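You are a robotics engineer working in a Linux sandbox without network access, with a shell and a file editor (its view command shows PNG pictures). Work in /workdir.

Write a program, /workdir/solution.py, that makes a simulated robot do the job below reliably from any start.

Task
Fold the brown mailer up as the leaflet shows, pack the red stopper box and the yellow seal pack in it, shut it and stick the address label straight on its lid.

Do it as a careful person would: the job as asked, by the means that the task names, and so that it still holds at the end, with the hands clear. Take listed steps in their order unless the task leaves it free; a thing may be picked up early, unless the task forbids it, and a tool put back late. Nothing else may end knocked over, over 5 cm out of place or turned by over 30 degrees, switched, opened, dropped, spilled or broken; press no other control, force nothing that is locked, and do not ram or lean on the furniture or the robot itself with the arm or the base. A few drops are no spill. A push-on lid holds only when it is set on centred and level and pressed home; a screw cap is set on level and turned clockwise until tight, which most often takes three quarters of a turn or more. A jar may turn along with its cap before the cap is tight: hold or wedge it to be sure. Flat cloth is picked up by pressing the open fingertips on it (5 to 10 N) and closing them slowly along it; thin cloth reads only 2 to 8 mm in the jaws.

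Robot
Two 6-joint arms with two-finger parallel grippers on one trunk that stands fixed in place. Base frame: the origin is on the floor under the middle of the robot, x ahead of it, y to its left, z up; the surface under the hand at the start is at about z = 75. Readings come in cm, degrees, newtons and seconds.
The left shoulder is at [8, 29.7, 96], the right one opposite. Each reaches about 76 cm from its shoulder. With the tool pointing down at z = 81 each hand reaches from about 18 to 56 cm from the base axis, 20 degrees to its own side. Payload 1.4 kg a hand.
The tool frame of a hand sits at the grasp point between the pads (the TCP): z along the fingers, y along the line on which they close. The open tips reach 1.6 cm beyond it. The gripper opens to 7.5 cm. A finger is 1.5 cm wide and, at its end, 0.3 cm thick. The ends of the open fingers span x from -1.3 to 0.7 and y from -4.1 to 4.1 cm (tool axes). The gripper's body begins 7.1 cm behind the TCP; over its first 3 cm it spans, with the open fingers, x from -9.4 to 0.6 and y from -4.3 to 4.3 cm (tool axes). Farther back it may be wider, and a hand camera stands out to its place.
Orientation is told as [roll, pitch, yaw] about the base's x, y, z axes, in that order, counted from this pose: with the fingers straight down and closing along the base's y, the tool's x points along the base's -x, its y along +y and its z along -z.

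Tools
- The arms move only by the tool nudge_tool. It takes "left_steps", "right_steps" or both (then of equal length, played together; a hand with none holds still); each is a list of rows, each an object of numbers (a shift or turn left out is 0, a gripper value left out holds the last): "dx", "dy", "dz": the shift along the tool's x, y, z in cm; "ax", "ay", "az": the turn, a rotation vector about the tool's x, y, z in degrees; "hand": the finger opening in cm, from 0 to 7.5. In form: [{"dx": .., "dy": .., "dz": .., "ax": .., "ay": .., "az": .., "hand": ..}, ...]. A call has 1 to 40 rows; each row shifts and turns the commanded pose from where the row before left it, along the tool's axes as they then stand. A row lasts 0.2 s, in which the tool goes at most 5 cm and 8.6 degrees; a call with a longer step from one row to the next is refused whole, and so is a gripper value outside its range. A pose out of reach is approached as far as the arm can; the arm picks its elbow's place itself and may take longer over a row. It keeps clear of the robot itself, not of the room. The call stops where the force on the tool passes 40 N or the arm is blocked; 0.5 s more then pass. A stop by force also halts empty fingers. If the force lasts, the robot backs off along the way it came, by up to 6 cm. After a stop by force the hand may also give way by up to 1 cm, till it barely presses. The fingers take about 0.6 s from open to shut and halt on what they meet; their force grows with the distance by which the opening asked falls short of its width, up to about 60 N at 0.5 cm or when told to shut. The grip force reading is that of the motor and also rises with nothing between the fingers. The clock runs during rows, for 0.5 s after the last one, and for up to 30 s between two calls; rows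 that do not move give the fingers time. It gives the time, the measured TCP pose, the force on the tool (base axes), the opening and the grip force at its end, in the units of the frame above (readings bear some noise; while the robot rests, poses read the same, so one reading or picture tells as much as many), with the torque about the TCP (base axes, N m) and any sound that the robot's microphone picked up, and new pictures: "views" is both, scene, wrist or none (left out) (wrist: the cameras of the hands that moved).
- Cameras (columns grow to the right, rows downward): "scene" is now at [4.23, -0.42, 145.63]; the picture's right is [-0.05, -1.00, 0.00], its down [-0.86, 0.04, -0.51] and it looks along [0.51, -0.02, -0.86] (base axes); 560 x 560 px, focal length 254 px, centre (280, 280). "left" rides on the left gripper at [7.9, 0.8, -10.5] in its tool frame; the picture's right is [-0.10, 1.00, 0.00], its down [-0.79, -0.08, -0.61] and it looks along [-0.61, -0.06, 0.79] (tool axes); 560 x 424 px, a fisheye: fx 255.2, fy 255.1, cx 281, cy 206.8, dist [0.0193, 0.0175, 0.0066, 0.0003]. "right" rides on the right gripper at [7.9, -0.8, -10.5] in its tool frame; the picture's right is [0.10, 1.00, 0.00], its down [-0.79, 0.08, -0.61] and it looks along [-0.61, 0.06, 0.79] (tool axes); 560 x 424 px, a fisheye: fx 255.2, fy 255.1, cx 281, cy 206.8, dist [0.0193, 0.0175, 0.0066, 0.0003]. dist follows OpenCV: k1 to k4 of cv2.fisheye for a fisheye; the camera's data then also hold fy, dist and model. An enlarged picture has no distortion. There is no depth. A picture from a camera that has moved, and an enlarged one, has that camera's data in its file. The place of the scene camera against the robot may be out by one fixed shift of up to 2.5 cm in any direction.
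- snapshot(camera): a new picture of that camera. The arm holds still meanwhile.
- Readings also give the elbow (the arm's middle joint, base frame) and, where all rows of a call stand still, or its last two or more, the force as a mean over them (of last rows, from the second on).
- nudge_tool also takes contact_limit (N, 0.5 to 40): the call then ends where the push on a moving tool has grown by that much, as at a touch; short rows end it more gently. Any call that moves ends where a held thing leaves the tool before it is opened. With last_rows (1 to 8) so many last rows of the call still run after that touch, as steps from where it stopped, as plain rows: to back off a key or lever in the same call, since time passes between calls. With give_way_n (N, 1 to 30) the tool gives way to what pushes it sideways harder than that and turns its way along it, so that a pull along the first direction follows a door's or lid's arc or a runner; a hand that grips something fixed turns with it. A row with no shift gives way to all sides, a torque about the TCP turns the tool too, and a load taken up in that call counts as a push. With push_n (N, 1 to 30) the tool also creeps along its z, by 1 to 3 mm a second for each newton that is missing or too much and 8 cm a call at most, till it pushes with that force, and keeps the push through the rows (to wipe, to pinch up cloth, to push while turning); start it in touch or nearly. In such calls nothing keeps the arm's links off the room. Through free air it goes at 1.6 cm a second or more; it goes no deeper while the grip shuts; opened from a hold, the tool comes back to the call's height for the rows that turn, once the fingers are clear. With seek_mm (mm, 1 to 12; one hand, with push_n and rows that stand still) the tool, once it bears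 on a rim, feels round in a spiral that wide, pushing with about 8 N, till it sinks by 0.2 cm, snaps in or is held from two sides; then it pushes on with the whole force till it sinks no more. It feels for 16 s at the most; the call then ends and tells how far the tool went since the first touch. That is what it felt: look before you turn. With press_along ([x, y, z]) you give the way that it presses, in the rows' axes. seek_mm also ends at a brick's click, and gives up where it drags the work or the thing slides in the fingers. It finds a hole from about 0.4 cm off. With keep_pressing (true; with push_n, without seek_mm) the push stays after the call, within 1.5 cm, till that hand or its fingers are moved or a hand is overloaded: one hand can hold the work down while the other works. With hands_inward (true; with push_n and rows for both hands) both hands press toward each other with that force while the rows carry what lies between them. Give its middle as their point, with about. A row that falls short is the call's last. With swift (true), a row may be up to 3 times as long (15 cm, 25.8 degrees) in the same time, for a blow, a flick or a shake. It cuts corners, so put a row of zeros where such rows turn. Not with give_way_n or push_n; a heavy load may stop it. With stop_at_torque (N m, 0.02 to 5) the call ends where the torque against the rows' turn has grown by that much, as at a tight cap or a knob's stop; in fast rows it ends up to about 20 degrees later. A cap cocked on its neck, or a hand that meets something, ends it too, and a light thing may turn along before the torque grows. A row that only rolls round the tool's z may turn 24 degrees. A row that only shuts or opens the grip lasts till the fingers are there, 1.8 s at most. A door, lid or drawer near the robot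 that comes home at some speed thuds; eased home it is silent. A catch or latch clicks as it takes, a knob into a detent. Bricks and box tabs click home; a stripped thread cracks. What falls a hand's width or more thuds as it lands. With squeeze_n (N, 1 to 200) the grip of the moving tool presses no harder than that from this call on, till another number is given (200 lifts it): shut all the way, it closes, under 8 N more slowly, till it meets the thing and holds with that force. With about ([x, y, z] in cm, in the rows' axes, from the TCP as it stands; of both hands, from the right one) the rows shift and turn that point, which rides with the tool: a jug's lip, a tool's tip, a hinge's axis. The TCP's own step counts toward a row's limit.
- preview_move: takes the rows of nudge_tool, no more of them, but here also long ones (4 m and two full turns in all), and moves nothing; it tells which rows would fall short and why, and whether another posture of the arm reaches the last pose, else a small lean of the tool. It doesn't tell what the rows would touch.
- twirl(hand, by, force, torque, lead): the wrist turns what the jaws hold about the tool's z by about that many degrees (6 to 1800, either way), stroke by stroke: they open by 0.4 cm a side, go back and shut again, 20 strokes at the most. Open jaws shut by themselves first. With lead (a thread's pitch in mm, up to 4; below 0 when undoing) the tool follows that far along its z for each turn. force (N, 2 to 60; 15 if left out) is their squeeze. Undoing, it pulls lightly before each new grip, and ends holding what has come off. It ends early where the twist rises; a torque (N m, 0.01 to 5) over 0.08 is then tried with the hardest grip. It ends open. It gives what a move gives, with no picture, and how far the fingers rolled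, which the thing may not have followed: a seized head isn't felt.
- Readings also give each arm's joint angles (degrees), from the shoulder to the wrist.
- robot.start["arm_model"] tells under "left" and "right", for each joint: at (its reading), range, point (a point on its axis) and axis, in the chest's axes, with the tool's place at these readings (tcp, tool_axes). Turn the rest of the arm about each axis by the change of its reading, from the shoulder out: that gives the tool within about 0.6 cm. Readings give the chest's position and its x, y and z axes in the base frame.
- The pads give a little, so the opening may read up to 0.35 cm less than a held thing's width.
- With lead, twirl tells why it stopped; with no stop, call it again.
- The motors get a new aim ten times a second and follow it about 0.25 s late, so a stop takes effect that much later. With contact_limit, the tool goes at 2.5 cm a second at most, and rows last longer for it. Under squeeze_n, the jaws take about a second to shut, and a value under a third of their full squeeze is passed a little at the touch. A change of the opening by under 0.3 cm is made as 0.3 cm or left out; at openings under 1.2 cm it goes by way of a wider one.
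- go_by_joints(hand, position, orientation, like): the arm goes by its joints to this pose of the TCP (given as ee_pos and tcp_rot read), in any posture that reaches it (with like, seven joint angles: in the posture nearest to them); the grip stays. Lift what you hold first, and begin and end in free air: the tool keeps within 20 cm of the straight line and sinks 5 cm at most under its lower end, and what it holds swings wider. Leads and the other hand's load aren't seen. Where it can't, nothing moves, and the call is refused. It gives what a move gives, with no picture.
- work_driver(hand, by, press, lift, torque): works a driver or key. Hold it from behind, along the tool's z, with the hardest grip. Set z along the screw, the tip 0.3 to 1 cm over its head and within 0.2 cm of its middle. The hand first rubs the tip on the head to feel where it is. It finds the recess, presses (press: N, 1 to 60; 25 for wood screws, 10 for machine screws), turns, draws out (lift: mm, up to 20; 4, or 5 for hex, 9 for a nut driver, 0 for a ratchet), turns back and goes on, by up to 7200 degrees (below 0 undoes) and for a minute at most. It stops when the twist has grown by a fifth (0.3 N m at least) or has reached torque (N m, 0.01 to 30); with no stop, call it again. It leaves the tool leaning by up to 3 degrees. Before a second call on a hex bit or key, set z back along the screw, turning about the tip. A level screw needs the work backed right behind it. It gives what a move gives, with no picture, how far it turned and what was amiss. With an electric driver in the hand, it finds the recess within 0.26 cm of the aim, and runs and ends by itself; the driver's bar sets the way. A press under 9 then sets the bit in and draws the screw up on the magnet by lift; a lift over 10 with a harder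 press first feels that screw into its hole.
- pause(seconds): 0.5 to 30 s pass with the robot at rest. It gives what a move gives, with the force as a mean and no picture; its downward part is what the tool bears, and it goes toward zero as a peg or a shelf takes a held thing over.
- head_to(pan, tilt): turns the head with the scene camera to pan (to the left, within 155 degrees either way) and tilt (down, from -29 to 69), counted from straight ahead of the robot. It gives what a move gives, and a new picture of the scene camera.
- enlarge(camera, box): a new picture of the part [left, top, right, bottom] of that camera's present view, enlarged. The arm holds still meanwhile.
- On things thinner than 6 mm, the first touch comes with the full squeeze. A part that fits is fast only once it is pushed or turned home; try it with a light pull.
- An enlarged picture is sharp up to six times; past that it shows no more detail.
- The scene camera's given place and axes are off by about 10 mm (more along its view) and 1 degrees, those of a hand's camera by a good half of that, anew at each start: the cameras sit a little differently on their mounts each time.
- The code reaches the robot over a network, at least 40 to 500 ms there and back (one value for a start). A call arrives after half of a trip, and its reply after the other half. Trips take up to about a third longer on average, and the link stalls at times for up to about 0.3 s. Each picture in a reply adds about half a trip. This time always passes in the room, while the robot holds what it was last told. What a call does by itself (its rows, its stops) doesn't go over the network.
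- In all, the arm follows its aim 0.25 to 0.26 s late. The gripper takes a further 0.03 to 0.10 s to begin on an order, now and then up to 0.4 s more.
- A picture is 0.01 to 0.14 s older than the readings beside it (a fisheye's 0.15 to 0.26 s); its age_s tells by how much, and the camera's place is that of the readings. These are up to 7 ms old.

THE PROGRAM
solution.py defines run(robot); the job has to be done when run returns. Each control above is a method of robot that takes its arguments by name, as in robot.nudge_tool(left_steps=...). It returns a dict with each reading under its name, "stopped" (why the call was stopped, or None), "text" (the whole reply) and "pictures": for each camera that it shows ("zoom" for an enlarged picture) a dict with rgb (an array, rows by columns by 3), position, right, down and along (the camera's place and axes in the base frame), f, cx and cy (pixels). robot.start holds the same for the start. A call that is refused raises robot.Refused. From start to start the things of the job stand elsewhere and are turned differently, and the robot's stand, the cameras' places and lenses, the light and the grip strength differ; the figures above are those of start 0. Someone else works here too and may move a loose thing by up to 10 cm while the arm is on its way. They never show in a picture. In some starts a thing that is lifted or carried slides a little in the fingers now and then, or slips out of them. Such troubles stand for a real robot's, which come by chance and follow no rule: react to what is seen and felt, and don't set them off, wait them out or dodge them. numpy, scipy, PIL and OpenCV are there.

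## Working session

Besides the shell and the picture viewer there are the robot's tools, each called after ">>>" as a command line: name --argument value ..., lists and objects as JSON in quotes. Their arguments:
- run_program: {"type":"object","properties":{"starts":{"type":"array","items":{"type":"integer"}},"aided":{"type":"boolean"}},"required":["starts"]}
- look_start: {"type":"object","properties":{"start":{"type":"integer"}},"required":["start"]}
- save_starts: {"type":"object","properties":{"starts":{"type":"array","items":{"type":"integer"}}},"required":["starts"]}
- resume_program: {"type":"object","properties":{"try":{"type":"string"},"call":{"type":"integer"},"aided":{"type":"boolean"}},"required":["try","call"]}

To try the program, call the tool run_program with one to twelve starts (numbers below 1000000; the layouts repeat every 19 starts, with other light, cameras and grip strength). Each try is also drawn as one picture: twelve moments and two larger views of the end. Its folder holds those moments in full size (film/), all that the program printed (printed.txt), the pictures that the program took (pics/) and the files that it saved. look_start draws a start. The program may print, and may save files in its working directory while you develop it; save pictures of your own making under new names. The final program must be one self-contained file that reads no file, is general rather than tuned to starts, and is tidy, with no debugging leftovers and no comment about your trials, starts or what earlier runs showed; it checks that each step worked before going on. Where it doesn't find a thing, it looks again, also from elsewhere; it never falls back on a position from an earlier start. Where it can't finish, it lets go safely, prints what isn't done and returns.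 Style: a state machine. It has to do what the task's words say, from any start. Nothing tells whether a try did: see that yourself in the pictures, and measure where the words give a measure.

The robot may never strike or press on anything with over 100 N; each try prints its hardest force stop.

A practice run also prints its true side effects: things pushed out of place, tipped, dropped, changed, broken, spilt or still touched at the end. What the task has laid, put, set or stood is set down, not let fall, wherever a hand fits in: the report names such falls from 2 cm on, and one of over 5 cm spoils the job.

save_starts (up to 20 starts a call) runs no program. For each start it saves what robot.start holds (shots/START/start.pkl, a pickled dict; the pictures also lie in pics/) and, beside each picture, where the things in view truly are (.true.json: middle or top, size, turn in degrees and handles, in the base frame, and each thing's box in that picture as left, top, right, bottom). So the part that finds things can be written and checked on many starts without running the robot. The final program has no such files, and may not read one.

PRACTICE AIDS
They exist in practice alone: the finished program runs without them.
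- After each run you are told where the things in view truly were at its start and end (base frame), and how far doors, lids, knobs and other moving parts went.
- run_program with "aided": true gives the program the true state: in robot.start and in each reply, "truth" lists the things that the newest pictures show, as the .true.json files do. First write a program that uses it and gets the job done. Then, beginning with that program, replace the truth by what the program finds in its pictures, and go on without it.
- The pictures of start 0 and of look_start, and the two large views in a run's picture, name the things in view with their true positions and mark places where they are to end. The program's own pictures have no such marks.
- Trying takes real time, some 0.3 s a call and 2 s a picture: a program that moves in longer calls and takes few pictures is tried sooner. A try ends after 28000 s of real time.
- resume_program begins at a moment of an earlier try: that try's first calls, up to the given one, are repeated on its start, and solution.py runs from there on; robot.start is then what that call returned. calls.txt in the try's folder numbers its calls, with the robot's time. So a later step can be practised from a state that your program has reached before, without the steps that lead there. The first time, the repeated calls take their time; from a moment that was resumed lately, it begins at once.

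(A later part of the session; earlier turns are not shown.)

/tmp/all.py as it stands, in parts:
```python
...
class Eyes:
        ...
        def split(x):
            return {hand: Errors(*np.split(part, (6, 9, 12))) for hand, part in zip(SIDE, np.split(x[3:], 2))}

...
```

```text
truly, at the start (base frame, cm): brown mailer middle [26.0, -8.1, 75.1], turned -108.0 degrees; red stopper box middle [47.2, 12.9, 76.4], turned -14.0 degrees; brown mailer inside top [26.3, -8.2, 75.3], turned -108.0 degrees; yellow seal pack middle [35.5, 28.3, 75.9], turned -163.0 degrees; address label middle [40.5, -40.8, 82.5], turned -73.0 degrees; brown mailer right back ear middle [31.2, -22.8, 75.1], turned to 0.0 degrees (shut 90.0, open 0.0); brown mailer right lid wing middle [40.7, -25.0, 75.1], turned to 0.0 degrees (shut 90.0, open 0.0); brown mailer back wall middle [35.2, -11.2, 75.1], turned to -0.0 degrees (shut 90.0, open 0.0); brown mailer left outer wall middle [30.2, 4.6, 75.1], turned to 0.0 degrees (shut 90.0, open 0.0); brown mailer left front ear middle [20.8, 6.5, 75.1], turned to -0.0 degrees (shut 90.0, open 0.0); brown mailer left wall top middle [31.4, 8.3, 75.1], turned to 0.0 degrees (shut 90.0, open 0.0); brown mailer lid middle [44.2, -14.2, 75.1], turned to -0.0 degrees (shut 90.0, open 0.0); brown mailer right outer wall middle [21.7, -20.8, 75.1], turned to 0.0 degrees (shut 90.0, open 0.0); brown mailer left inner wall middle [32.6, 11.9, 75.1], turned to 0.0 degrees (shut 90.0, open 0.0); brown mailer right wall top middle [20.5, -24.5, 75.1], turned to 0.0 degrees (shut 90.0, open 0.0); brown mailer right inner wall middle [19.3, -28.1, 75.1], turned to 0.0 degrees (shut 90.0, open 0.0)
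truly, at the end (base frame, cm): brown mailer middle [42.5, 7.8, 75.1], turned -82.0 degrees; red stopper box middle [42.4, 10.7, 76.7], turned 7.0 degrees; brown mailer inside top [42.9, 7.8, 75.3], turned -82.0 degrees; address label middle [43.1, 5.6, 82.2], turned -84.0 degrees; label feeder middle [44.4, -39.6, 78.7], turned -73.0 degrees; brown mailer left wall top middle [41.2, 17.2, 82.3], turned to 86.5 degrees (shut 90.0, open 0.0); brown mailer left front ear middle [37.8, 16.7, 78.6], turned to 89.5 degrees (shut 90.0, open 0.0); brown mailer left outer wall middle [41.2, 17.5, 78.7], turned to 89.6 degrees (shut 90.0, open 0.0); brown mailer left inner wall middle [41.3, 16.8, 78.8], turned to 93.0 degrees (shut 90.0, open 0.0); brown mailer left lid wing middle [41.4, 16.4, 79.4], turned to 89.1 degrees (shut 90.0, open 0.0); red scrap tray middle [41.5, -67.0, 76.7], turned -90.0 degrees; brown mailer front wall middle [36.3, 6.9, 78.7], turned to 89.3 degrees (shut 90.0, open 0.0); brown mailer tuck flap middle [36.6, 7.0, 78.6], turned to 88.5 degrees (shut 90.0, open 0.0); brown mailer lid middle [42.5, 7.8, 82.0], turned to 91.1 degrees (shut 90.0, open 0.0)
truly, parts that move: brown mailer right back ear turns from 90 (shut) to 0 (open) degrees: 0 at the start, 0 to 165.6 on the way, 89.6 at the end; brown mailer right lid wing turns from 90 (shut) to 0 (open) degrees: 0 at the start, 0 to 94.5 on the way, 89.2 at the end; brown mailer back wall turns from 90 (shut) to 0 (open) degrees: -0 at the start, -0.7 to 91.1 on the way, 91.1 at the end; brown mailer left outer wall turns from 90 (shut) to 0 (open) degrees: 0 at the start, -0.6 to 90.3 on the way, 89.6 at the end; brown mailer left front ear turns from 90 (shut) to 0 (open) degrees: -0 at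 the start, -72.7 to 158.8 on the way, 89.5 at the end; brown mailer left wall top turns from 90 (shut) to 0 (open) degrees: 0 at the start, 0 to 99.4 on the way, 86.5 at the end; brown mailer lid turns from 90 (shut) to 0 (open) degrees: -0 at the start, -0.8 to 91.2 on the way, 91.1 at the end; brown mailer right outer wall turns from 90 (shut) to 0 (open) degrees: 0 at the start, -0.1 to 90.3 on the way, 89.7 at the end
Trouble in fold_back_ears: the yellow seal pack has been moved
Done. The label lies 2 degrees off straight, 0.4 cm from its mark.

start 1526: the program ran to its end; ended at 915 s after 482 calls; force stops 0; side effects: none; picture: runs/052_start1526/film.png
truly, at the start (base frame, cm): brown mailer middle [38.5, 2.6, 75.1], turned -85.0 degrees; red stopper box middle [20.7, 21.5, 76.4], turned 98.0 degrees; brown mailer inside top [38.9, 2.6, 75.3], turned -85.0 degrees; yellow seal pack middle [52.5, 33.0, 75.9], turned 44.0 degrees; address label middle [51.2, -23.1, 82.5], turned -101.0 degrees; brown mailer right front ear middle [30.0, -10.4, 75.1], turned to -0.0 degrees (shut 90.0, open 0.0); brown mailer right outer wall middle [39.6, -10.8, 75.1], turned to 0.0 degrees (shut 90.0, open 0.0); brown mailer right wall top middle [39.9, -14.7, 75.1], turned to 0.0 degrees (shut 90.0, open 0.0); brown mailer left wall top middle [37.1, 19.8, 75.1], turned to 0.0 degrees (shut 90.0, open 0.0); brown mailer left inner wall middle [36.8, 23.6, 75.1], turned to 0.0 degrees (shut 90.0, open 0.0); brown mailer front wall middle [28.9, 1.8, 75.1], turned to 0.0 degrees (shut 90.0, open 0.0); brown mailer right inner wall middle [40.2, -18.5, 75.1], turned to 0.0 degrees (shut 90.0, open 0.0); brown mailer left outer wall middle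 [37.5, 15.9, 75.1], turned to 0.0 degrees (shut 90.0, open 0.0); brown mailer left front ear middle [28.0, 14.0, 75.1], turned to -0.0 degrees (shut 90.0, open 0.0); brown mailer right back ear middle [49.0, -8.9, 75.1], turned to 0.0 degrees (shut 90.0, open 0.0); brown mailer left back ear middle [47.1, 15.5, 75.1], turned to 0.0 degrees (shut 90.0, open 0.0)
truly, at the end (base frame, cm): brown mailer middle [41.8, 6.1, 75.1], turned -88.0 degrees; red stopper box middle [41.9, 9.3, 76.7], turned 1.0 degrees; brown mailer inside top [42.2, 6.2, 75.3], turned -88.0 degrees; address label middle [42.7, 4.3, 82.2], turned -88.0 degrees; red scrap tray middle [41.5, -57.0, 76.7], turned -90.0 degrees; brown mailer left wall top middle [41.5, 15.7, 82.3], turned to 88.7 degrees (shut 90.0, open 0.0); brown mailer left front ear middle [38.1, 15.5, 78.6], turned to 89.5 degrees (shut 90.0, open 0.0); brown mailer left outer wall middle [41.5, 16.0, 78.7], turned to 89.6 degrees (shut 90.0, open 0.0); brown mailer left lid wing middle [41.7, 14.9, 79.4], turned to 88.8 degrees (shut 90.0, open 0.0); brown mailer left inner wall middle [41.6, 15.3, 78.8], turned to 91.1 degrees (shut 90.0, open 0.0); brown mailer front wall middle [35.7, 5.9, 78.7], turned to 89.3 degrees (shut 90.0, open 0.0); brown mailer tuck flap middle [36.0, 6.0, 78.6], turned to 88.5 degrees (shut 90.0, open 0.0); label feeder middle [55.1, -23.9, 78.7], turned -101.0 degrees; brown mailer lid middle [41.9, 6.1, 82.0], turned to 91.2 degrees (shut 90.0, open 0.0)
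truly, parts that move: brown mailer right front ear turns from 90 (shut) to 0 (open) degrees: -0 at the start, -76.6 to 159.1 on the way, 89.6 at the end; brown mailer right outer wall turns from 90 (shut) to 0 (open) degrees: 0 at the start, -0.4 to 90.3 on the way, 89.6 at the end; brown mailer right wall top turns from 90 (shut) to 0 (open) degrees: 0 at the start, 0 to 99.4 on the way, 83.7 at the end; brown mailer left wall top turns from 90 (shut) to 0 (open) degrees: 0 at the start, 0 to 99.5 on the way, 88.7 at the end; brown mailer left inner wall turns from 90 (shut) to 0 (open) degrees: 0 at the start, 0 to 110.2 on the way, 91.1 at the end; brown mailer front wall turns from 90 (shut) to 0 (open) degrees: 0 at the start, 0 to 160.9 on the way, 89.3 at the end; brown mailer right inner wall turns from 90 (shut) to 0 (open) degrees: 0 at the start, 0 to 108.8 on the way, 95.7 at the end; brown mailer left outer wall turns from 90 (shut) to 0 (open) degrees: 0 at the start, -0.8 to 90.3 on the way, 89.6 at the end
Trouble in pack: a pose was out of reach
Trouble in pack: the red stopper box has been moved
Trouble in pack: a finger came down on something beside the red stopper box
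Done. The label lies 0 degrees off straight, 0.5 cm from its mark.

start 1528: the program ran to its end; ended at 796 s after 395 calls; force stops 0; side effects: none; picture: runs/052_start1528/film.png
truly, at the start (base frame, cm): brown mailer middle [43.3, -5.8, 75.1], turned -43.0 degrees; red stopper box middle [46.4, 30.1, 76.4], turned -48.0 degrees; brown mailer inside top [43.6, -5.5, 75.3], turned -43.0 degrees; yellow seal pack middle [63.4, 29.9, 75.9], turned -147.0 degrees; address label middle [45.5, -36.3, 82.5], turned -80.0 degrees; brown mailer left inner wall middle [27.8, 8.5, 75.1], turned to 0.0 degrees (shut 90.0, open 0.0); brown mailer left wall top middle [30.6, 5.9, 75.1], turned to 0.0 degrees (shut 90.0, open 0.0); brown mailer left outer wall middle [33.5, 3.3, 75.1], turned to 0.0 degrees (shut 90.0, open 0.0); brown mailer left back ear middle [40.8, 9.5, 75.1], turned to 0.0 degrees (shut 90.0, open 0.0); brown mailer front wall middle [36.8, -12.9, 75.1], turned to 0.0 degrees (shut 90.0, open 0.0); brown mailer left front ear middle [27.8, -4.5, 75.1], turned to -0.0 degrees (shut 90.0, open 0.0); brown mailer left lid wing middle [48.1, 16.0, 75.1], turned to 0.0 degrees (shut 90.0, open 0.0); brown mailer right front ear middle [45.8, -21.2, 75.1], turned to -0.0 degrees (shut 90.0, open 0.0); brown mailer back wall middle [49.9, 1.3, 75.1], turned to -0.0 degrees (shut 90.0, open 0.0); brown mailer right outer wall middle [53.2, -14.9, 75.1], turned to 0.0 degrees (shut 90.0, open 0.0); brown mailer lid middle [56.4, 8.3, 75.1], turned to -0.0 degrees (shut 90.0, open 0.0)
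truly, at the end (base frame, cm): brown mailer middle [42.7, 7.0, 75.1], turned -87.0 degrees; red stopper box middle [42.9, 10.2, 76.7], turned 2.0 degrees; address label middle [43.5, 5.6, 82.2], turned -87.0 degrees; label feeder middle [49.5, -35.5, 78.7], turned -79.0 degrees; brown mailer left wall top middle [42.2, 16.5, 82.3], turned to 83.4 degrees (shut 90.0, open 0.0); brown mailer left front ear middle [38.8, 16.3, 78.6], turned to 89.6 degrees (shut 90.0, open 0.0); brown mailer left outer wall middle [42.2, 16.8, 78.7], turned to 89.6 degrees (shut 90.0, open 0.0); brown mailer left inner wall middle [42.2, 16.1, 78.8], turned to 96.0 degrees (shut 90.0, open 0.0); brown mailer left lid wing middle [42.4, 15.7, 79.4], turned to 89.2 degrees (shut 90.0, open 0.0); brown mailer front wall middle [36.5, 6.7, 78.7], turned to 89.3 degrees (shut 90.0, open 0.0); brown mailer tuck flap middle [36.8, 6.7, 78.6], turned to 88.5 degrees (shut 90.0, open 0.0); brown mailer lid middle [42.7, 7.0, 82.0], turned to 91.1 degrees (shut 90.0, open 0.0); red scrap tray middle [51.5, -62.0, 76.7], turned -90.0 degrees
truly, parts that move: brown mailer left inner wall turns from 90 (shut) to 0 (open) degrees: 0 at the start, 0 to 110.1 on the way, 96 at the end; brown mailer left wall top turns from 90 (shut) to 0 (open) degrees: 0 at the start, 0 to 99.6 on the way, 83.4 at the end; brown mailer left outer wall turns from 90 (shut) to 0 (open) degrees: 0 at the start, -0.5 to 90.3 on the way, 89.6 at the end; brown mailer left back ear turns from 90 (shut) to 0 (open) degrees: 0 at the start, 0 to 172 on the way, 89.6 at the end; brown mailer front wall turns from 90 (shut) to 0 (open) degrees: 0 at the start, 0 to 160.5 on the way, 89.3 at the end; brown mailer left front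 ear turns from 90 (shut) to 0 (open) degrees: -0 at the start, -75.5 to 159.4 on the way, 89.6 at the end; brown mailer left lid wing turns from 90 (shut) to 0 (open) degrees: 0 at the start, 0 to 95.1 on the way, 89.2 at the end; brown mailer right front ear turns from 90 (shut) to 0 (open) degrees: -0 at the start, -75.5 to 158.9 on the way, 89.6 at the end
Done. The label lies 1 degrees off straight, 0.6 cm from its mark.

start 1529: the program ran to its end; ended at 796 s after 382 calls; force stops 0; side effects: none; picture: runs/052_start1529/film.png
truly, at the start (base frame, cm): brown mailer middle [35.9, -0.1, 75.1], turned -85.0 degrees; red stopper box middle [49.5, 30.2, 76.4], turned 166.0 degrees; brown mailer inside top [36.3, 0.0, 75.3], turned -85.0 degrees; yellow seal pack middle [71.4, 25.8, 75.9], turned 138.0 degrees; address label middle [41.0, -39.5, 82.5], turned -91.0 degrees; brown mailer left outer wall middle [34.6, 13.3, 75.1], turned to 0.0 degrees (shut 90.0, open 0.0); brown mailer left wall top middle [34.3, 17.2, 75.1], turned to 0.0 degrees (shut 90.0, open 0.0); brown mailer left front ear middle [25.2, 11.3, 75.1], turned to -0.0 degrees (shut 90.0, open 0.0); brown mailer left inner wall middle [33.9, 21.0, 75.1], turned to 0.0 degrees (shut 90.0, open 0.0); brown mailer front wall middle [26.2, -0.9, 75.1], turned to 0.0 degrees (shut 90.0, open 0.0); brown mailer right front ear middle [27.5, -13.1, 75.1], turned to -0.0 degrees (shut 90.0, open 0.0); brown mailer left back ear middle [44.3, 13.0, 75.1], turned to 0.0 degrees (shut 90.0, open 0.0); brown mailer right outer wall middle [37.1, -13.4, 75.1], turned to 0.0 degrees (shut 90.0, open 0.0); brown mailer right wall top middle [37.5, -17.3, 75.1], turned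 to 0.0 degrees (shut 90.0, open 0.0); brown mailer back wall middle [45.5, 0.8, 75.1], turned to -0.0 degrees (shut 90.0, open 0.0); brown mailer right inner wall middle [37.8, -21.1, 75.1], turned to 0.0 degrees (shut 90.0, open 0.0)
truly, at the end (base frame, cm): brown mailer middle [42.9, 6.5, 75.1], turned -88.0 degrees; red stopper box middle [43.3, 9.6, 76.7], turned -177.0 degrees; address label middle [44.1, 4.6, 82.2], turned -88.0 degrees; label feeder middle [45.0, -39.6, 78.7], turned -91.0 degrees; brown mailer left wall top middle [42.5, 16.1, 82.3], turned to 83.1 degrees (shut 90.0, open 0.0); brown mailer left outer wall middle [42.5, 16.4, 78.7], turned to 89.7 degrees (shut 90.0, open 0.0); brown mailer left inner wall middle [42.5, 15.7, 78.8], turned to 96.3 degrees (shut 90.0, open 0.0); brown mailer left lid wing middle [42.6, 15.3, 79.4], turned to 89.2 degrees (shut 90.0, open 0.0); brown mailer front wall middle [36.7, 6.3, 78.7], turned to 89.3 degrees (shut 90.0, open 0.0); brown mailer tuck flap middle [37.0, 6.3, 78.6], turned to 88.5 degrees (shut 90.0, open 0.0); brown mailer lid middle [42.9, 6.6, 82.0], turned to 91.2 degrees (shut 90.0, open 0.0)
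truly, parts that move: brown mailer left outer wall turns from 90 (shut) to 0 (open) degrees: 0 at the start, -0.6 to 90.3 on the way, 89.7 at the end; brown mailer left wall top turns from 90 (shut) to 0 (open) degrees: 0 at the start, 0 to 99.6 on the way, 83.1 at the end; brown mailer left front ear turns from 90 (shut) to 0 (open) degrees: -0 at the start, -76.1 to 157.6 on the way, 89.6 at the end; brown mailer left inner wall turns from 90 (shut) to 0 (open) degrees: 0 at the start, 0 to 109.5 on the way, 96.3 at the end; brown mailer front wall turns from 90 (shut) to 0 (open) degrees: 0 at the start, 0 to 160.7 on the way, 89.3 at the end; brown mailer right front ear turns from 90 (shut) to 0 (open) degrees: -0 at the start, -76.1 to 159.1 on the way, 89.5 at the end; brown mailer left back ear turns from 90 (shut) to 0 (open) degrees: 0 at the start, 0 to 172 on the way, 89.6 at the end; brown mailer right outer wall turns from 90 (shut) to 0 (open) degrees: 0 at the start, -0.2 to 90.3 on the way, 89.6 at the end
Done. The label lies 0 degrees off straight, 0.9 cm from its mark.

start 1530: the program ran to its end; ended at 806 s after 393 calls; force stops 0; side effects: none; picture: runs/052_start1530/film.png
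truly, at the start (base frame, cm): brown mailer middle [37.4, -9.9, 75.1], turned -82.0 degrees; red stopper box middle [47.5, 13.5, 76.4], turned 151.0 degrees; brown mailer inside top [37.8, -9.9, 75.3], turned -82.0 degrees; yellow seal pack middle [43.4, 25.2, 75.9], turned 5.0 degrees; address label middle [46.9, -43.0, 82.5], turned -115.0 degrees; brown mailer right front ear middle [29.7, -23.4, 75.1], turned to -0.0 degrees (shut 90.0, open 0.0); brown mailer right outer wall middle [39.3, -23.2, 75.1], turned to 0.0 degrees (shut 90.0, open 0.0); brown mailer right wall top middle [39.9, -27.0, 75.1], turned to 0.0 degrees (shut 90.0, open 0.0); brown mailer front wall middle [27.9, -11.3, 75.1], turned to 0.0 degrees (shut 90.0, open 0.0); brown mailer right inner wall middle [40.4, -30.8, 75.1], turned to 0.0 degrees (shut 90.0, open 0.0); brown mailer right back ear middle [48.6, -20.7, 75.1], turned to 0.0 degrees (shut 90.0, open 0.0); brown mailer left front ear middle [26.2, 0.9, 75.1], turned to -0.0 degrees (shut 90.0, open 0.0); brown mailer left inner wall middle [34.5, 11.0, 75.1], turned to 0.0 degrees (shut 90.0, open 0.0); brown mailer left wall top middle [35.0, 7.2, 75.1], turned to 0.0 degrees (shut 90.0, open 0.0); brown mailer left outer wall middle [35.6, 3.3, 75.1], turned to 0.0 degrees (shut 90.0, open 0.0); brown mailer back wall middle [47.1, -8.6, 75.1], turned to -0.0 degrees (shut 90.0, open 0.0)
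truly, at the end (base frame, cm): brown mailer middle [42.0, 7.1, 75.1], turned -80.0 degrees; red stopper box middle [41.6, 10.4, 76.7], turned -171.0 degrees; address label middle [42.9, 5.3, 82.2], turned -81.0 degrees; brown mailer left wall top middle [40.3, 16.5, 82.3], turned to 82.1 degrees (shut 90.0, open 0.0); brown mailer left front ear middle [36.9, 15.9, 78.6], turned to 89.6 degrees (shut 90.0, open 0.0); brown mailer left outer wall middle [40.2, 16.8, 78.7], turned to 89.7 degrees (shut 90.0, open 0.0); label feeder middle [50.6, -44.7, 78.7], turned -115.0 degrees; brown mailer left inner wall middle [40.4, 16.1, 78.8], turned to 97.3 degrees (shut 90.0, open 0.0); brown mailer left lid wing middle [40.5, 15.7, 79.4], turned to 89.2 degrees (shut 90.0, open 0.0); brown mailer lid middle [42.0, 7.1, 82.0], turned to 91.1 degrees (shut 90.0, open 0.0); brown mailer front wall middle [35.9, 6.0, 78.7], turned to 89.3 degrees (shut 90.0, open 0.0); brown mailer tuck flap middle [36.2, 6.1, 78.6], turned to 88.5 degrees (shut 90.0, open 0.0)
truly, parts that move: brown mailer right front ear turns from 90 (shut) to 0 (open) degrees: -0 at the start, -76.2 to 159.5 on the way, 89.5 at the end; brown mailer right outer wall turns from 90 (shut) to 0 (open) degrees: 0 at the start, -0.2 to 90.3 on the way, 89.6 at the end; brown mailer right wall top turns from 90 (shut) to 0 (open) degrees: 0 at the start, 0 to 99.4 on the way, 89.6 at the end; brown mailer front wall turns from 90 (shut) to 0 (open) degrees: 0 at the start, 0 to 160.7 on the way, 89.3 at the end; brown mailer right inner wall turns from 90 (shut) to 0 (open) degrees: 0 at the start, 0 to 105.9 on the way, 89.8 at the end; brown mailer right back ear turns from 90 (shut) to 0 (open) degrees: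 0 at the start, 0 to 172 on the way, 89.6 at the end; brown mailer left front ear turns from 90 (shut) to 0 (open) degrees: -0 at the start, -76.2 to 159.3 on the way, 89.6 at the end; brown mailer left inner wall turns from 90 (shut) to 0 (open) degrees: 0 at the start, 0 to 106.4 on the way, 97.3 at the end
Done. The label lies 0 degrees off straight, 0.4 cm from its mark.

start 1532: the program ran to its end; ended at 972 s after 470 calls; force stops 0; side effects: none; picture: runs/052_start1532/film.png
truly, at the start (base frame, cm): brown mailer middle [43.9, -4.7, 75.1], turned 141.0 degrees; red stopper box middle [39.8, 24.1, 76.4], turned 167.0 degrees; brown mailer inside top [43.7, -5.0, 75.3], turned 141.0 degrees; yellow seal pack middle [62.0, 17.2, 75.9], turned -81.0 degrees; address label middle [50.8, -35.2, 82.5], turned -81.0 degrees; brown mailer right inner wall middle [27.6, 8.7, 75.1], turned to 0.0 degrees (shut 90.0, open 0.0); brown mailer right wall top middle [30.6, 6.3, 75.1], turned to 0.0 degrees (shut 90.0, open 0.0); brown mailer lid middle [31.7, -19.6, 75.1], turned to -0.0 degrees (shut 90.0, open 0.0); brown mailer right lid wing middle [22.9, -12.4, 75.1], turned to 0.0 degrees (shut 90.0, open 0.0); brown mailer back wall middle [37.8, -12.2, 75.1], turned to -0.0 degrees (shut 90.0, open 0.0); brown mailer right front ear middle [40.6, 10.5, 75.1], turned to -0.0 degrees (shut 90.0, open 0.0); brown mailer right back ear middle [28.4, -4.3, 75.1], turned to 0.0 degrees (shut 90.0, open 0.0); brown mailer right outer wall middle [33.6, 3.8, 75.1], turned to 0.0 degrees (shut 90.0, open 0.0); brown mailer tuck flap middle [25.9, -26.6, 75.1], turned to -0.0 degrees (shut 90.0, open 0.0); brown mailer left lid wing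 middle [40.5, -26.8, 75.1], turned to 0.0 degrees (shut 90.0, open 0.0); brown mailer left back ear middle [47.3, -19.9, 75.1], turned to 0.0 degrees (shut 90.0, open 0.0)
truly, at the end (base frame, cm): brown mailer middle [41.6, 7.7, 75.1], turned -88.0 degrees; red stopper box middle [41.5, 10.8, 76.7], turned -178.0 degrees; address label middle [42.7, 6.0, 82.2], turned -89.0 degrees; brown mailer left wall top middle [41.3, 17.2, 82.3], turned to 84.7 degrees (shut 90.0, open 0.0); brown mailer left outer wall middle [41.3, 17.5, 78.7], turned to 89.6 degrees (shut 90.0, open 0.0); brown mailer left inner wall middle [41.3, 16.8, 78.8], turned to 94.7 degrees (shut 90.0, open 0.0); label feeder middle [54.8, -34.5, 78.7], turned -81.0 degrees; brown mailer front wall middle [35.4, 7.5, 78.7], turned to 89.3 degrees (shut 90.0, open 0.0); brown mailer tuck flap middle [35.7, 7.5, 78.6], turned to 88.5 degrees (shut 90.0, open 0.0); brown mailer lid middle [41.6, 7.7, 82.0], turned to 91.1 degrees (shut 90.0, open 0.0)
truly, parts that move: brown mailer right inner wall turns from 90 (shut) to 0 (open) degrees: 0 at the start, 0 to 106.8 on the way, 89.5 at the end; brown mailer right wall top turns from 90 (shut) to 0 (open) degrees: 0 at the start, 0 to 99.7 on the way, 90 at the end; brown mailer lid turns from 90 (shut) to 0 (open) degrees: -0 at the start, -0.7 to 91.2 on the way, 91.1 at the end; brown mailer right lid wing turns from 90 (shut) to 0 (open) degrees: 0 at the start, 0 to 95 on the way, 89.2 at the end; brown mailer back wall turns from 90 (shut) to 0 (open) degrees: -0 at the start, -0.9 to 91.1 on the way, 91.1 at the end; brown mailer right front ear turns from 90 (shut) to 0 (open) degrees: -0 at the start, -76.5 to 158.4 on the way, 89.5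 at the end; brown mailer right back ear turns from 90 (shut) to 0 (open) degrees: 0 at the start, 0 to 172 on the way, 89.6 at the end; brown mailer right outer wall turns from 90 (shut) to 0 (open) degrees: 0 at the start, -0.2 to 90.3 on the way, 89.6 at the end
Trouble in fold_back_ears: the red stopper box has been moved
Done. The label lies 0 degrees off straight, 0.9 cm from its mark.

start 1533: the program ran to its end; ended at 1129 s after 570 calls; force stops 0; side effects: none; picture: runs/052_start1533/film.png
truly, at the start (base frame, cm): brown mailer middle [26.3, -0.2, 75.1], turned -84.0 degrees; red stopper box middle [43.3, 37.6, 76.4], turned 179.0 degrees; brown mailer inside top [26.7, -0.2, 75.3], turned -84.0 degrees; yellow seal pack middle [24.1, 38.3, 75.9], turned 120.0 degrees; address label middle [48.8, -22.5, 82.5], turned -100.0 degrees; brown mailer back wall middle [36.0, 0.8, 75.1], turned to -0.0 degrees (shut 90.0, open 0.0); brown mailer front wall middle [16.7, -1.2, 75.1], turned to 0.0 degrees (shut 90.0, open 0.0); brown mailer right outer wall middle [27.7, -13.5, 75.1], turned to 0.0 degrees (shut 90.0, open 0.0); brown mailer right back ear middle [37.1, -11.4, 75.1], turned to 0.0 degrees (shut 90.0, open 0.0); brown mailer right front ear middle [18.0, -13.4, 75.1], turned to -0.0 degrees (shut 90.0, open 0.0); brown mailer right wall top middle [28.1, -17.4, 75.1], turned to 0.0 degrees (shut 90.0, open 0.0); brown mailer left outer wall middle [25.0, 13.1, 75.1], turned to 0.0 degrees (shut 90.0, open 0.0); brown mailer left back ear middle [34.6, 13.0, 75.1], turned to 0.0 degrees (shut 90.0, open 0.0); brown mailer left front ear middle [15.6, 11.0, 75.1], turned to -0.0 degrees (shut 90.0, open 0.0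); brown mailer lid middle [45.5, 1.7, 75.1], turned to -0.0 degrees (shut 90.0, open 0.0); brown mailer right inner wall middle [28.4, -21.2, 75.1], turned to 0.0 degrees (shut 90.0, open 0.0)
truly, at the end (base frame, cm): brown mailer middle [40.2, 6.6, 75.1], turned -95.0 degrees; red stopper box middle [40.7, 9.8, 76.7], turned 175.0 degrees; address label middle [41.0, 4.9, 82.2], turned -95.0 degrees; brown mailer left wall top middle [40.9, 16.1, 82.3], turned to 88.9 degrees (shut 90.0, open 0.0); red scrap tray middle [41.5, -57.0, 76.7], turned -90.0 degrees; brown mailer left outer wall middle [41.0, 16.5, 78.7], turned to 89.6 degrees (shut 90.0, open 0.0); brown mailer left lid wing middle [41.0, 15.3, 79.4], turned to 89.2 degrees (shut 90.0, open 0.0); brown mailer left inner wall middle [40.9, 15.7, 78.8], turned to 90.5 degrees (shut 90.0, open 0.0); brown mailer front wall middle [34.0, 7.1, 78.7], turned to 89.4 degrees (shut 90.0, open 0.0); brown mailer tuck flap middle [34.3, 7.1, 78.6], turned to 88.4 degrees (shut 90.0, open 0.0); label feeder middle [52.8, -23.3, 78.7], turned -100.0 degrees; brown mailer lid middle [40.2, 6.6, 82.0], turned to 91.2 degrees (shut 90.0, open 0.0); brown mailer right wall top middle [39.4, -2.9, 82.3], turned to 88.5 degrees (shut 90.0, open 0.0); brown mailer right front ear middle [36.0, -2.6, 78.6], turned to 89.5 degrees (shut 90.0, open 0.0)
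truly, parts that move: brown mailer back wall turns from 90 (shut) to 0 (open) degrees: -0 at the start, -1 to 91.1 on the way, 91 at the end; brown mailer front wall turns from 90 (shut) to 0 (open) degrees: 0 at the start, 0 to 161.1 on the way, 89.4 at the end; brown mailer right outer wall turns from 90 (shut) to 0 (open) degrees: 0 at the start, -0.2 to 90.3 on the way, 89.6 at the end; brown mailer right back ear turns from 90 (shut) to 0 (open) degrees: 0 at the start, 0 to 172 on the way, 89.6 at the end; brown mailer right front ear turns from 90 (shut) to 0 (open) degrees: -0 at the start, -77.2 to 158.7 on the way, 89.5 at the end; brown mailer right wall top turns from 90 (shut) to 0 (open) degrees: 0 at the start, 0 to 99.5 on the way, 88.5 at the end; brown mailer left outer wall turns from 90 (shut) to 0 (open) degrees: 0 at the start, -0.5 to 90.3 on the way, 89.6 at the end; brown mailer left back ear turns from 90 (shut) to 0 (open) degrees: 0 at the start, 0 to 172 on the way, 89.6 at the end
Trouble in pack: the red stopper box has been moved
Done. The label lies 0 degrees off straight, 0.7 cm from its mark.

start 1535: the program ran to its end; ended at 977 s after 402 calls; force stops 0; side effects: none; picture: runs/052_start1535/film.png
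truly, at the start (base frame, cm): brown mailer middle [39.4, 16.7, 75.1], turned -61.0 degrees; red stopper box middle [24.4, 46.2, 76.4], turned 148.0 degrees; brown mailer inside top [39.7, 16.9, 75.3], turned -61.0 degrees; yellow seal pack middle [50.8, 46.7, 75.9], turned -82.0 degrees; address label middle [36.4, -29.4, 82.5], turned -95.0 degrees; brown mailer left wall top middle [30.9, 31.7, 75.1], turned to 0.0 degrees (shut 90.0, open 0.0); brown mailer left outer wall middle [32.8, 28.3, 75.1], turned to 0.0 degrees (shut 90.0, open 0.0); brown mailer left inner wall middle [29.0, 35.0, 75.1], turned to 0.0 degrees (shut 90.0, open 0.0); brown mailer front wall middle [30.9, 11.9, 75.1], turned to 0.0 degrees (shut 90.0, open 0.0); brown mailer left front ear middle [25.0, 22.6, 75.1], turned to -0.0 degrees (shut 90.0, open 0.0); brown mailer right front ear middle [37.0, 1.3, 75.1], turned to -0.0 degrees (shut 90.0, open 0.0); brown mailer left back ear middle [41.7, 32.0, 75.1], turned to 0.0 degrees (shut 90.0, open 0.0); brown mailer right outer wall middle [45.9, 5.0, 75.1], turned to 0.0 degrees (shut 90.0, open 0.0); brown mailer back wall middle [47.8, 21.4, 75.1], turned to -0.0 degrees (shut 90.0, open 0.0); brown mailer right wall top middle [47.8, 1.6, 75.1], turned to 0.0 degrees (shut 90.0, open 0.0); brown mailer left lid wing middle [50.6, 36.0, 75.1], turned to 0.0 degrees (shut 90.0, open 0.0)
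truly, at the end (base frame, cm): brown mailer middle [40.4, 7.2, 75.1], turned -83.0 degrees; red stopper box middle [40.8, 10.5, 76.7], turned 11.0 degrees; address label middle [41.5, 5.5, 82.2], turned -85.0 degrees; label feeder middle [40.5, -29.8, 78.7], turned -95.0 degrees; red scrap tray middle [41.5, -52.0, 76.7], turned -90.0 degrees; brown mailer left wall top middle [39.4, 16.7, 82.3], turned to 87.8 degrees (shut 90.0, open 0.0); brown mailer left front ear middle [36.0, 16.3, 78.6], turned to 89.5 degrees (shut 90.0, open 0.0); brown mailer left outer wall middle [39.3, 17.0, 78.7], turned to 89.6 degrees (shut 90.0, open 0.0); brown mailer left lid wing middle [39.6, 15.9, 79.4], turned to 89.2 degrees (shut 90.0, open 0.0); brown mailer left inner wall middle [39.4, 16.3, 78.8], turned to 91.6 degrees (shut 90.0, open 0.0); brown mailer front wall middle [34.3, 6.5, 78.7], turned to 89.3 degrees (shut 90.0, open 0.0); brown mailer tuck flap middle [34.6, 6.6, 78.6], turned to 88.4 degrees (shut 90.0, open 0.0); brown mailer lid middle [40.5, 7.2, 82.0], turned to 91.2 degrees (shut 90.0, open 0.0)
truly, parts that move: brown mailer left wall top turns from 90 (shut) to 0 (open) degrees: 0 at the start, 0 to 99.6 on the way, 87.8 at the end; brown mailer left outer wall turns from 90 (shut) to 0 (open) degrees: 0 at the start, -0.3 to 90.3 on the way, 89.6 at the end; brown mailer left inner wall turns from 90 (shut) to 0 (open) degrees: 0 at the start, 0 to 109.4 on the way, 91.6 at the end; brown mailer front wall turns from 90 (shut) to 0 (open) degrees: 0 at the start, 0 to 161.1 on the way, 89.3 at the end; brown mailer left front ear turns from 90 (shut) to 0 (open) degrees: -0 at the start, -77.2 to 158.1 on the way, 89.5 at the end; brown mailer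 right front ear turns from 90 (shut) to 0 (open) degrees: -0 at the start, -77.2 to 159 on the way, 89.5 at the end; brown mailer left back ear turns from 90 (shut) to 0 (open) degrees: 0 at the start, 0 to 172 on the way, 89.6 at the end; brown mailer right outer wall turns from 90 (shut) to 0 (open) degrees: 0 at the start, -0.7 to 90.3 on the way, 89.6 at the end
Done. The label lies 2 degrees off straight, 0.5 cm from its mark.

start 1536: the program ran to its end; ended at 937 s after 388 calls; force stops 0; side effects: none; picture: runs/052_start1536/film.png
truly, at the start (base frame, cm): brown mailer middle [43.1, -3.4, 75.1], turned -90.0 degrees; red stopper box middle [47.7, 32.6, 76.4], turned -5.0 degrees; brown mailer inside top [43.5, -3.4, 75.3], turned -90.0 degrees; yellow seal pack middle [66.2, 35.9, 75.9], turned 152.0 degrees; address label middle [50.5, -35.8, 82.5], turned -76.0 degrees; brown mailer front wall middle [33.4, -3.4, 75.1], turned to 0.0 degrees (shut 90.0, open 0.0); brown mailer right front ear middle [33.5, -15.7, 75.1], turned to -0.0 degrees (shut 90.0, open 0.0); brown mailer right outer wall middle [43.1, -16.8, 75.1], turned to 0.0 degrees (shut 90.0, open 0.0); brown mailer left front ear middle [33.5, 8.8, 75.1], turned to -0.0 degrees (shut 90.0, open 0.0); brown mailer right wall top middle [43.0, -20.7, 75.1], turned to 0.0 degrees (shut 90.0, open 0.0); brown mailer right inner wall middle [43.0, -24.5, 75.1], turned to 0.0 degrees (shut 90.0, open 0.0); brown mailer left outer wall middle [43.1, 10.0, 75.1], turned to 0.0 degrees (shut 90.0, open 0.0); brown mailer back wall middle [52.8, -3.4, 75.1], turned to -0.0 degrees (shut 90.0, open 0.0); brown mailer right back ear middle [52.6, -15.7, 75.1],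 turned to 0.0 degrees (shut 90.0, open 0.0); brown mailer left wall top middle [43.1, 13.9, 75.1], turned to 0.0 degrees (shut 90.0, open 0.0); brown mailer left back ear middle [52.7, 8.8, 75.1], turned to 0.0 degrees (shut 90.0, open 0.0)
truly, at the end (base frame, cm): brown mailer middle [42.9, 8.9, 75.1], turned -88.0 degrees; red stopper box middle [42.9, 12.3, 76.7], turned 2.0 degrees; address label middle [43.8, 7.2, 82.2], turned -87.0 degrees; brown mailer left wall top middle [42.5, 18.4, 82.3], turned to 82.8 degrees (shut 90.0, open 0.0); brown mailer left outer wall middle [42.4, 18.8, 78.7], turned to 89.7 degrees (shut 90.0, open 0.0); brown mailer left inner wall middle [42.5, 18.1, 78.8], turned to 96.6 degrees (shut 90.0, open 0.0); brown mailer left lid wing middle [42.6, 17.7, 79.4], turned to 89.2 degrees (shut 90.0, open 0.0); label feeder middle [54.4, -34.8, 78.7], turned -76.0 degrees; brown mailer front wall middle [36.7, 8.7, 78.7], turned to 89.3 degrees (shut 90.0, open 0.0); brown mailer tuck flap middle [37.0, 8.7, 78.6], turned to 88.5 degrees (shut 90.0, open 0.0); brown mailer lid middle [42.9, 8.9, 82.0], turned to 91.2 degrees (shut 90.0, open 0.0)
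truly, parts that move: brown mailer front wall turns from 90 (shut) to 0 (open) degrees: 0 at the start, 0 to 160.2 on the way, 89.3 at the end; brown mailer right front ear turns from 90 (shut) to 0 (open) degrees: -0 at the start, -74.4 to 159 on the way, 89.5 at the end; brown mailer right outer wall turns from 90 (shut) to 0 (open) degrees: 0 at the start, -0.5 to 90.3 on the way, 89.6 at the end; brown mailer left front ear turns from 90 (shut) to 0 (open) degrees: -0 at the start, -74.4 to 157.7 on the way, 89.6 at the end; brown mailer right wall top turns from 90 (shut) to 0 (open) degrees: 0 at the start, 0 to 99.6 on the way, 86.2 at the end; brown mailer right inner wall turns from 90 (shut) to 0 (open) degrees: 0 at the start, 0 to 108.6 on the way, 93.3 at the end; brown mailer left outer wall turns from 90 (shut) to 0 (open) degrees: 0 at the start, -0.5 to 90.3 on the way, 89.7 at the end; brown mailer back wall turns from 90 (shut) to 0 (open) degrees: -0 at the start, -0.8 to 91.1 on the way, 91 at the end
Done. The label lies 1 degrees off straight, 0.6 cm from its mark.
```

```bash
cd /workdir; cp solution.py dev/solution_052.py; ls runs/052_start1521 runs/052_start1521/film; ls runs/052_start1521/pics | wc -l; ls runs/052_start1521/pics | tail -32 | grep png | tr '\n' ' '; tail -5 runs/052_start1521/calls.txt | cut -c1-150
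```

```text
runs/052_start1521:
calls.txt
film
film.png
pics
printed.txt
solution.py

runs/052_start1521/film:
00_0s.png
01_35s.png
02_67s.png
03_106s.png
04_158s.png
05_223s.png
06_282s.png
07_392s.png
08_544s.png
09_669s.png
10_786s.png
11_882s.png
216
326_zoom.png 329_zoom.png 340_zoom.png 350_zoom.png 354_zoom.png 359_zoom.png 364_zoom.png 379_zoom.png 380_zoom.png 381_zoom.png 382_scene.png 383_zoom.png 390_zoom.png 392_zoom.png 416_zoom.png 417_zoom.png 363 874.0 s nudge_tool
364 875.8 s nudge_tool
365 880.2 s nudge_tool
366 880.5 s enlarge
367 881.3 s enlarge
```

View /workdir/runs/052_start1526/film.png

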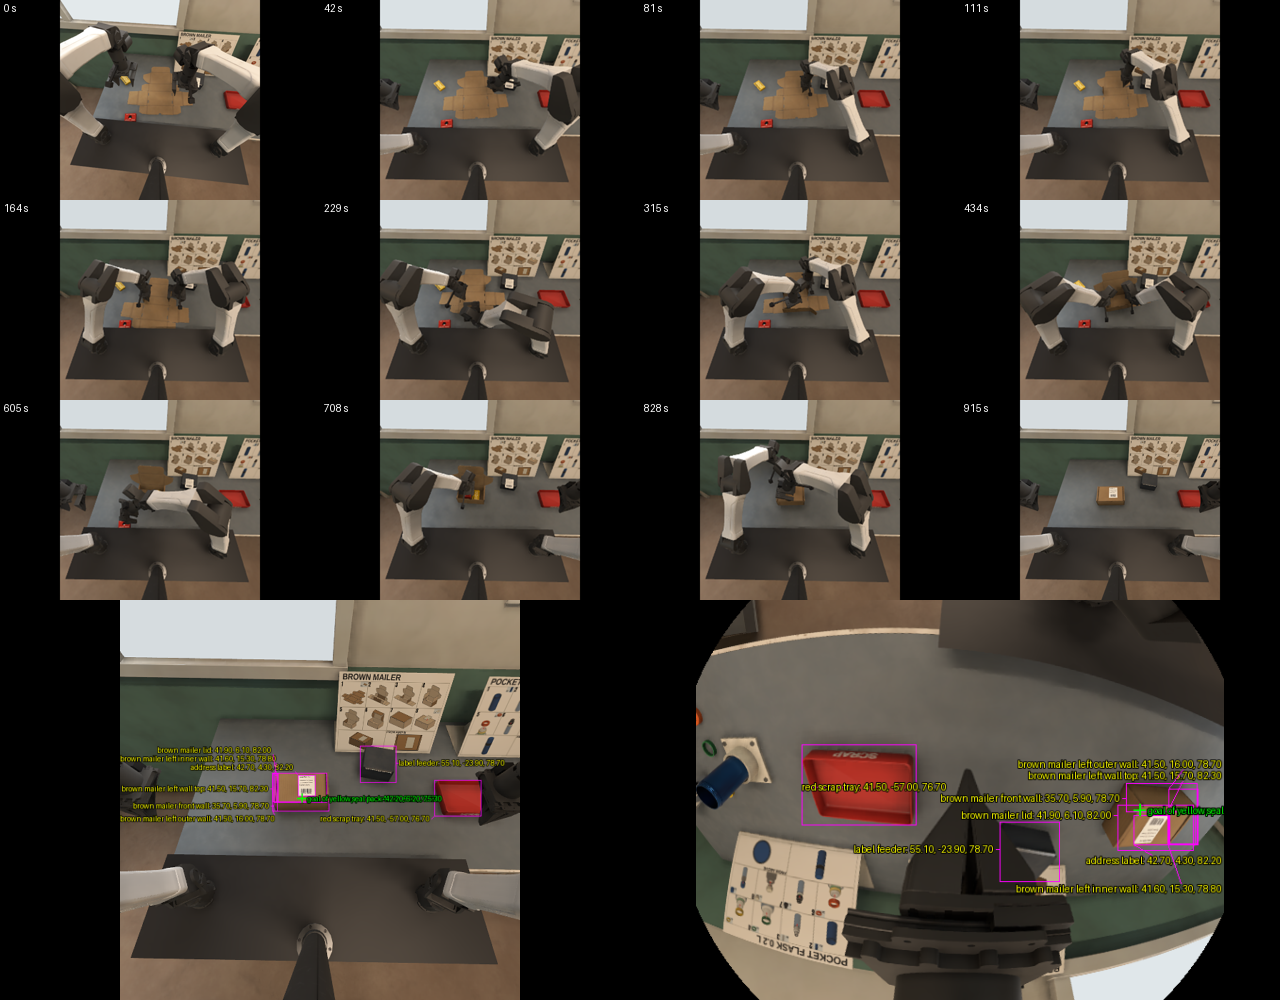

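```bash
cd /workdir; cat > /tmp/sheet.py <<'EOF'
import glob,cv2,numpy as np,sys
tiles=[]
for d in sorted(glob.glob('/workdir/runs/%s_start*'%sys.argv[1])):
    P=sorted(glob.glob(d+'/pics/*_zoom.png'));pick=None
    for p in P[::-1]:
        im=cv2.imread(p);h=cv2.cvtColor(im,cv2.COLOR_BGR2HSV);c=h[110:450,110:450]
        y=((c[...,0]>20)&(c[...,0]<35)&(c[...,1]>170)&(c[...,2]>90)).sum();r=(((c[...,0]<5)|(c[...,0]>174))&(c[...,1]>170)&(c[...,2]>60)).sum()
        if y>1200 and r>900: pick=p;break
    for p in (pick,P[-2]):
        im=cv2.resize(cv2.imread(p),(250,250),interpolation=cv2.INTER_AREA);cv2.putText(im,d[-4:]+' '+p.split('/')[-1][:3],(3,14),0,0.5,(255,255,255),1);tiles.append(im)
while len(tiles)%6: tiles.append(tiles[0]*0)
cv2.imwrite('/tmp/v.png',np.vstack([np.hstack(tiles[i:i+6]) for i in range(0,len(tiles),6)]))
EOF
python /tmp/sheet.py 052; for s in 1526; do cat runs/052_start$s/printed.txt; grep -v 'nudge_tool$\|enlarge$\|head_to$' runs/052_start$s/calls.txt | head -20; done
```

```text
Trouble in pack: a pose was out of reach
Trouble in pack: the red stopper box has been moved
Trouble in pack: a finger came down on something beside the red stopper box
Done. The label lies 0 degrees off straight, 0.5 cm from its mark.
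6 11.6 s snapshot
8 16.1 s snapshot
10 23.1 s snapshot
13 31.2 s snapshot
15 35.3 s snapshot
17 42.6 s snapshot
50 120.0 s preview_move
51 120.1 s preview_move
52 120.5 s preview_move
53 120.7 s preview_move
55 122.3 s preview_move
73 147.7 s preview_move
74 147.9 s preview_move
75 148.3 s preview_move
76 148.6 s preview_move
77 148.8 s preview_move
99 197.0 s preview_move
100 197.3 s preview_move
101 197.5 s preview_move
103 199.0 s preview_move
```

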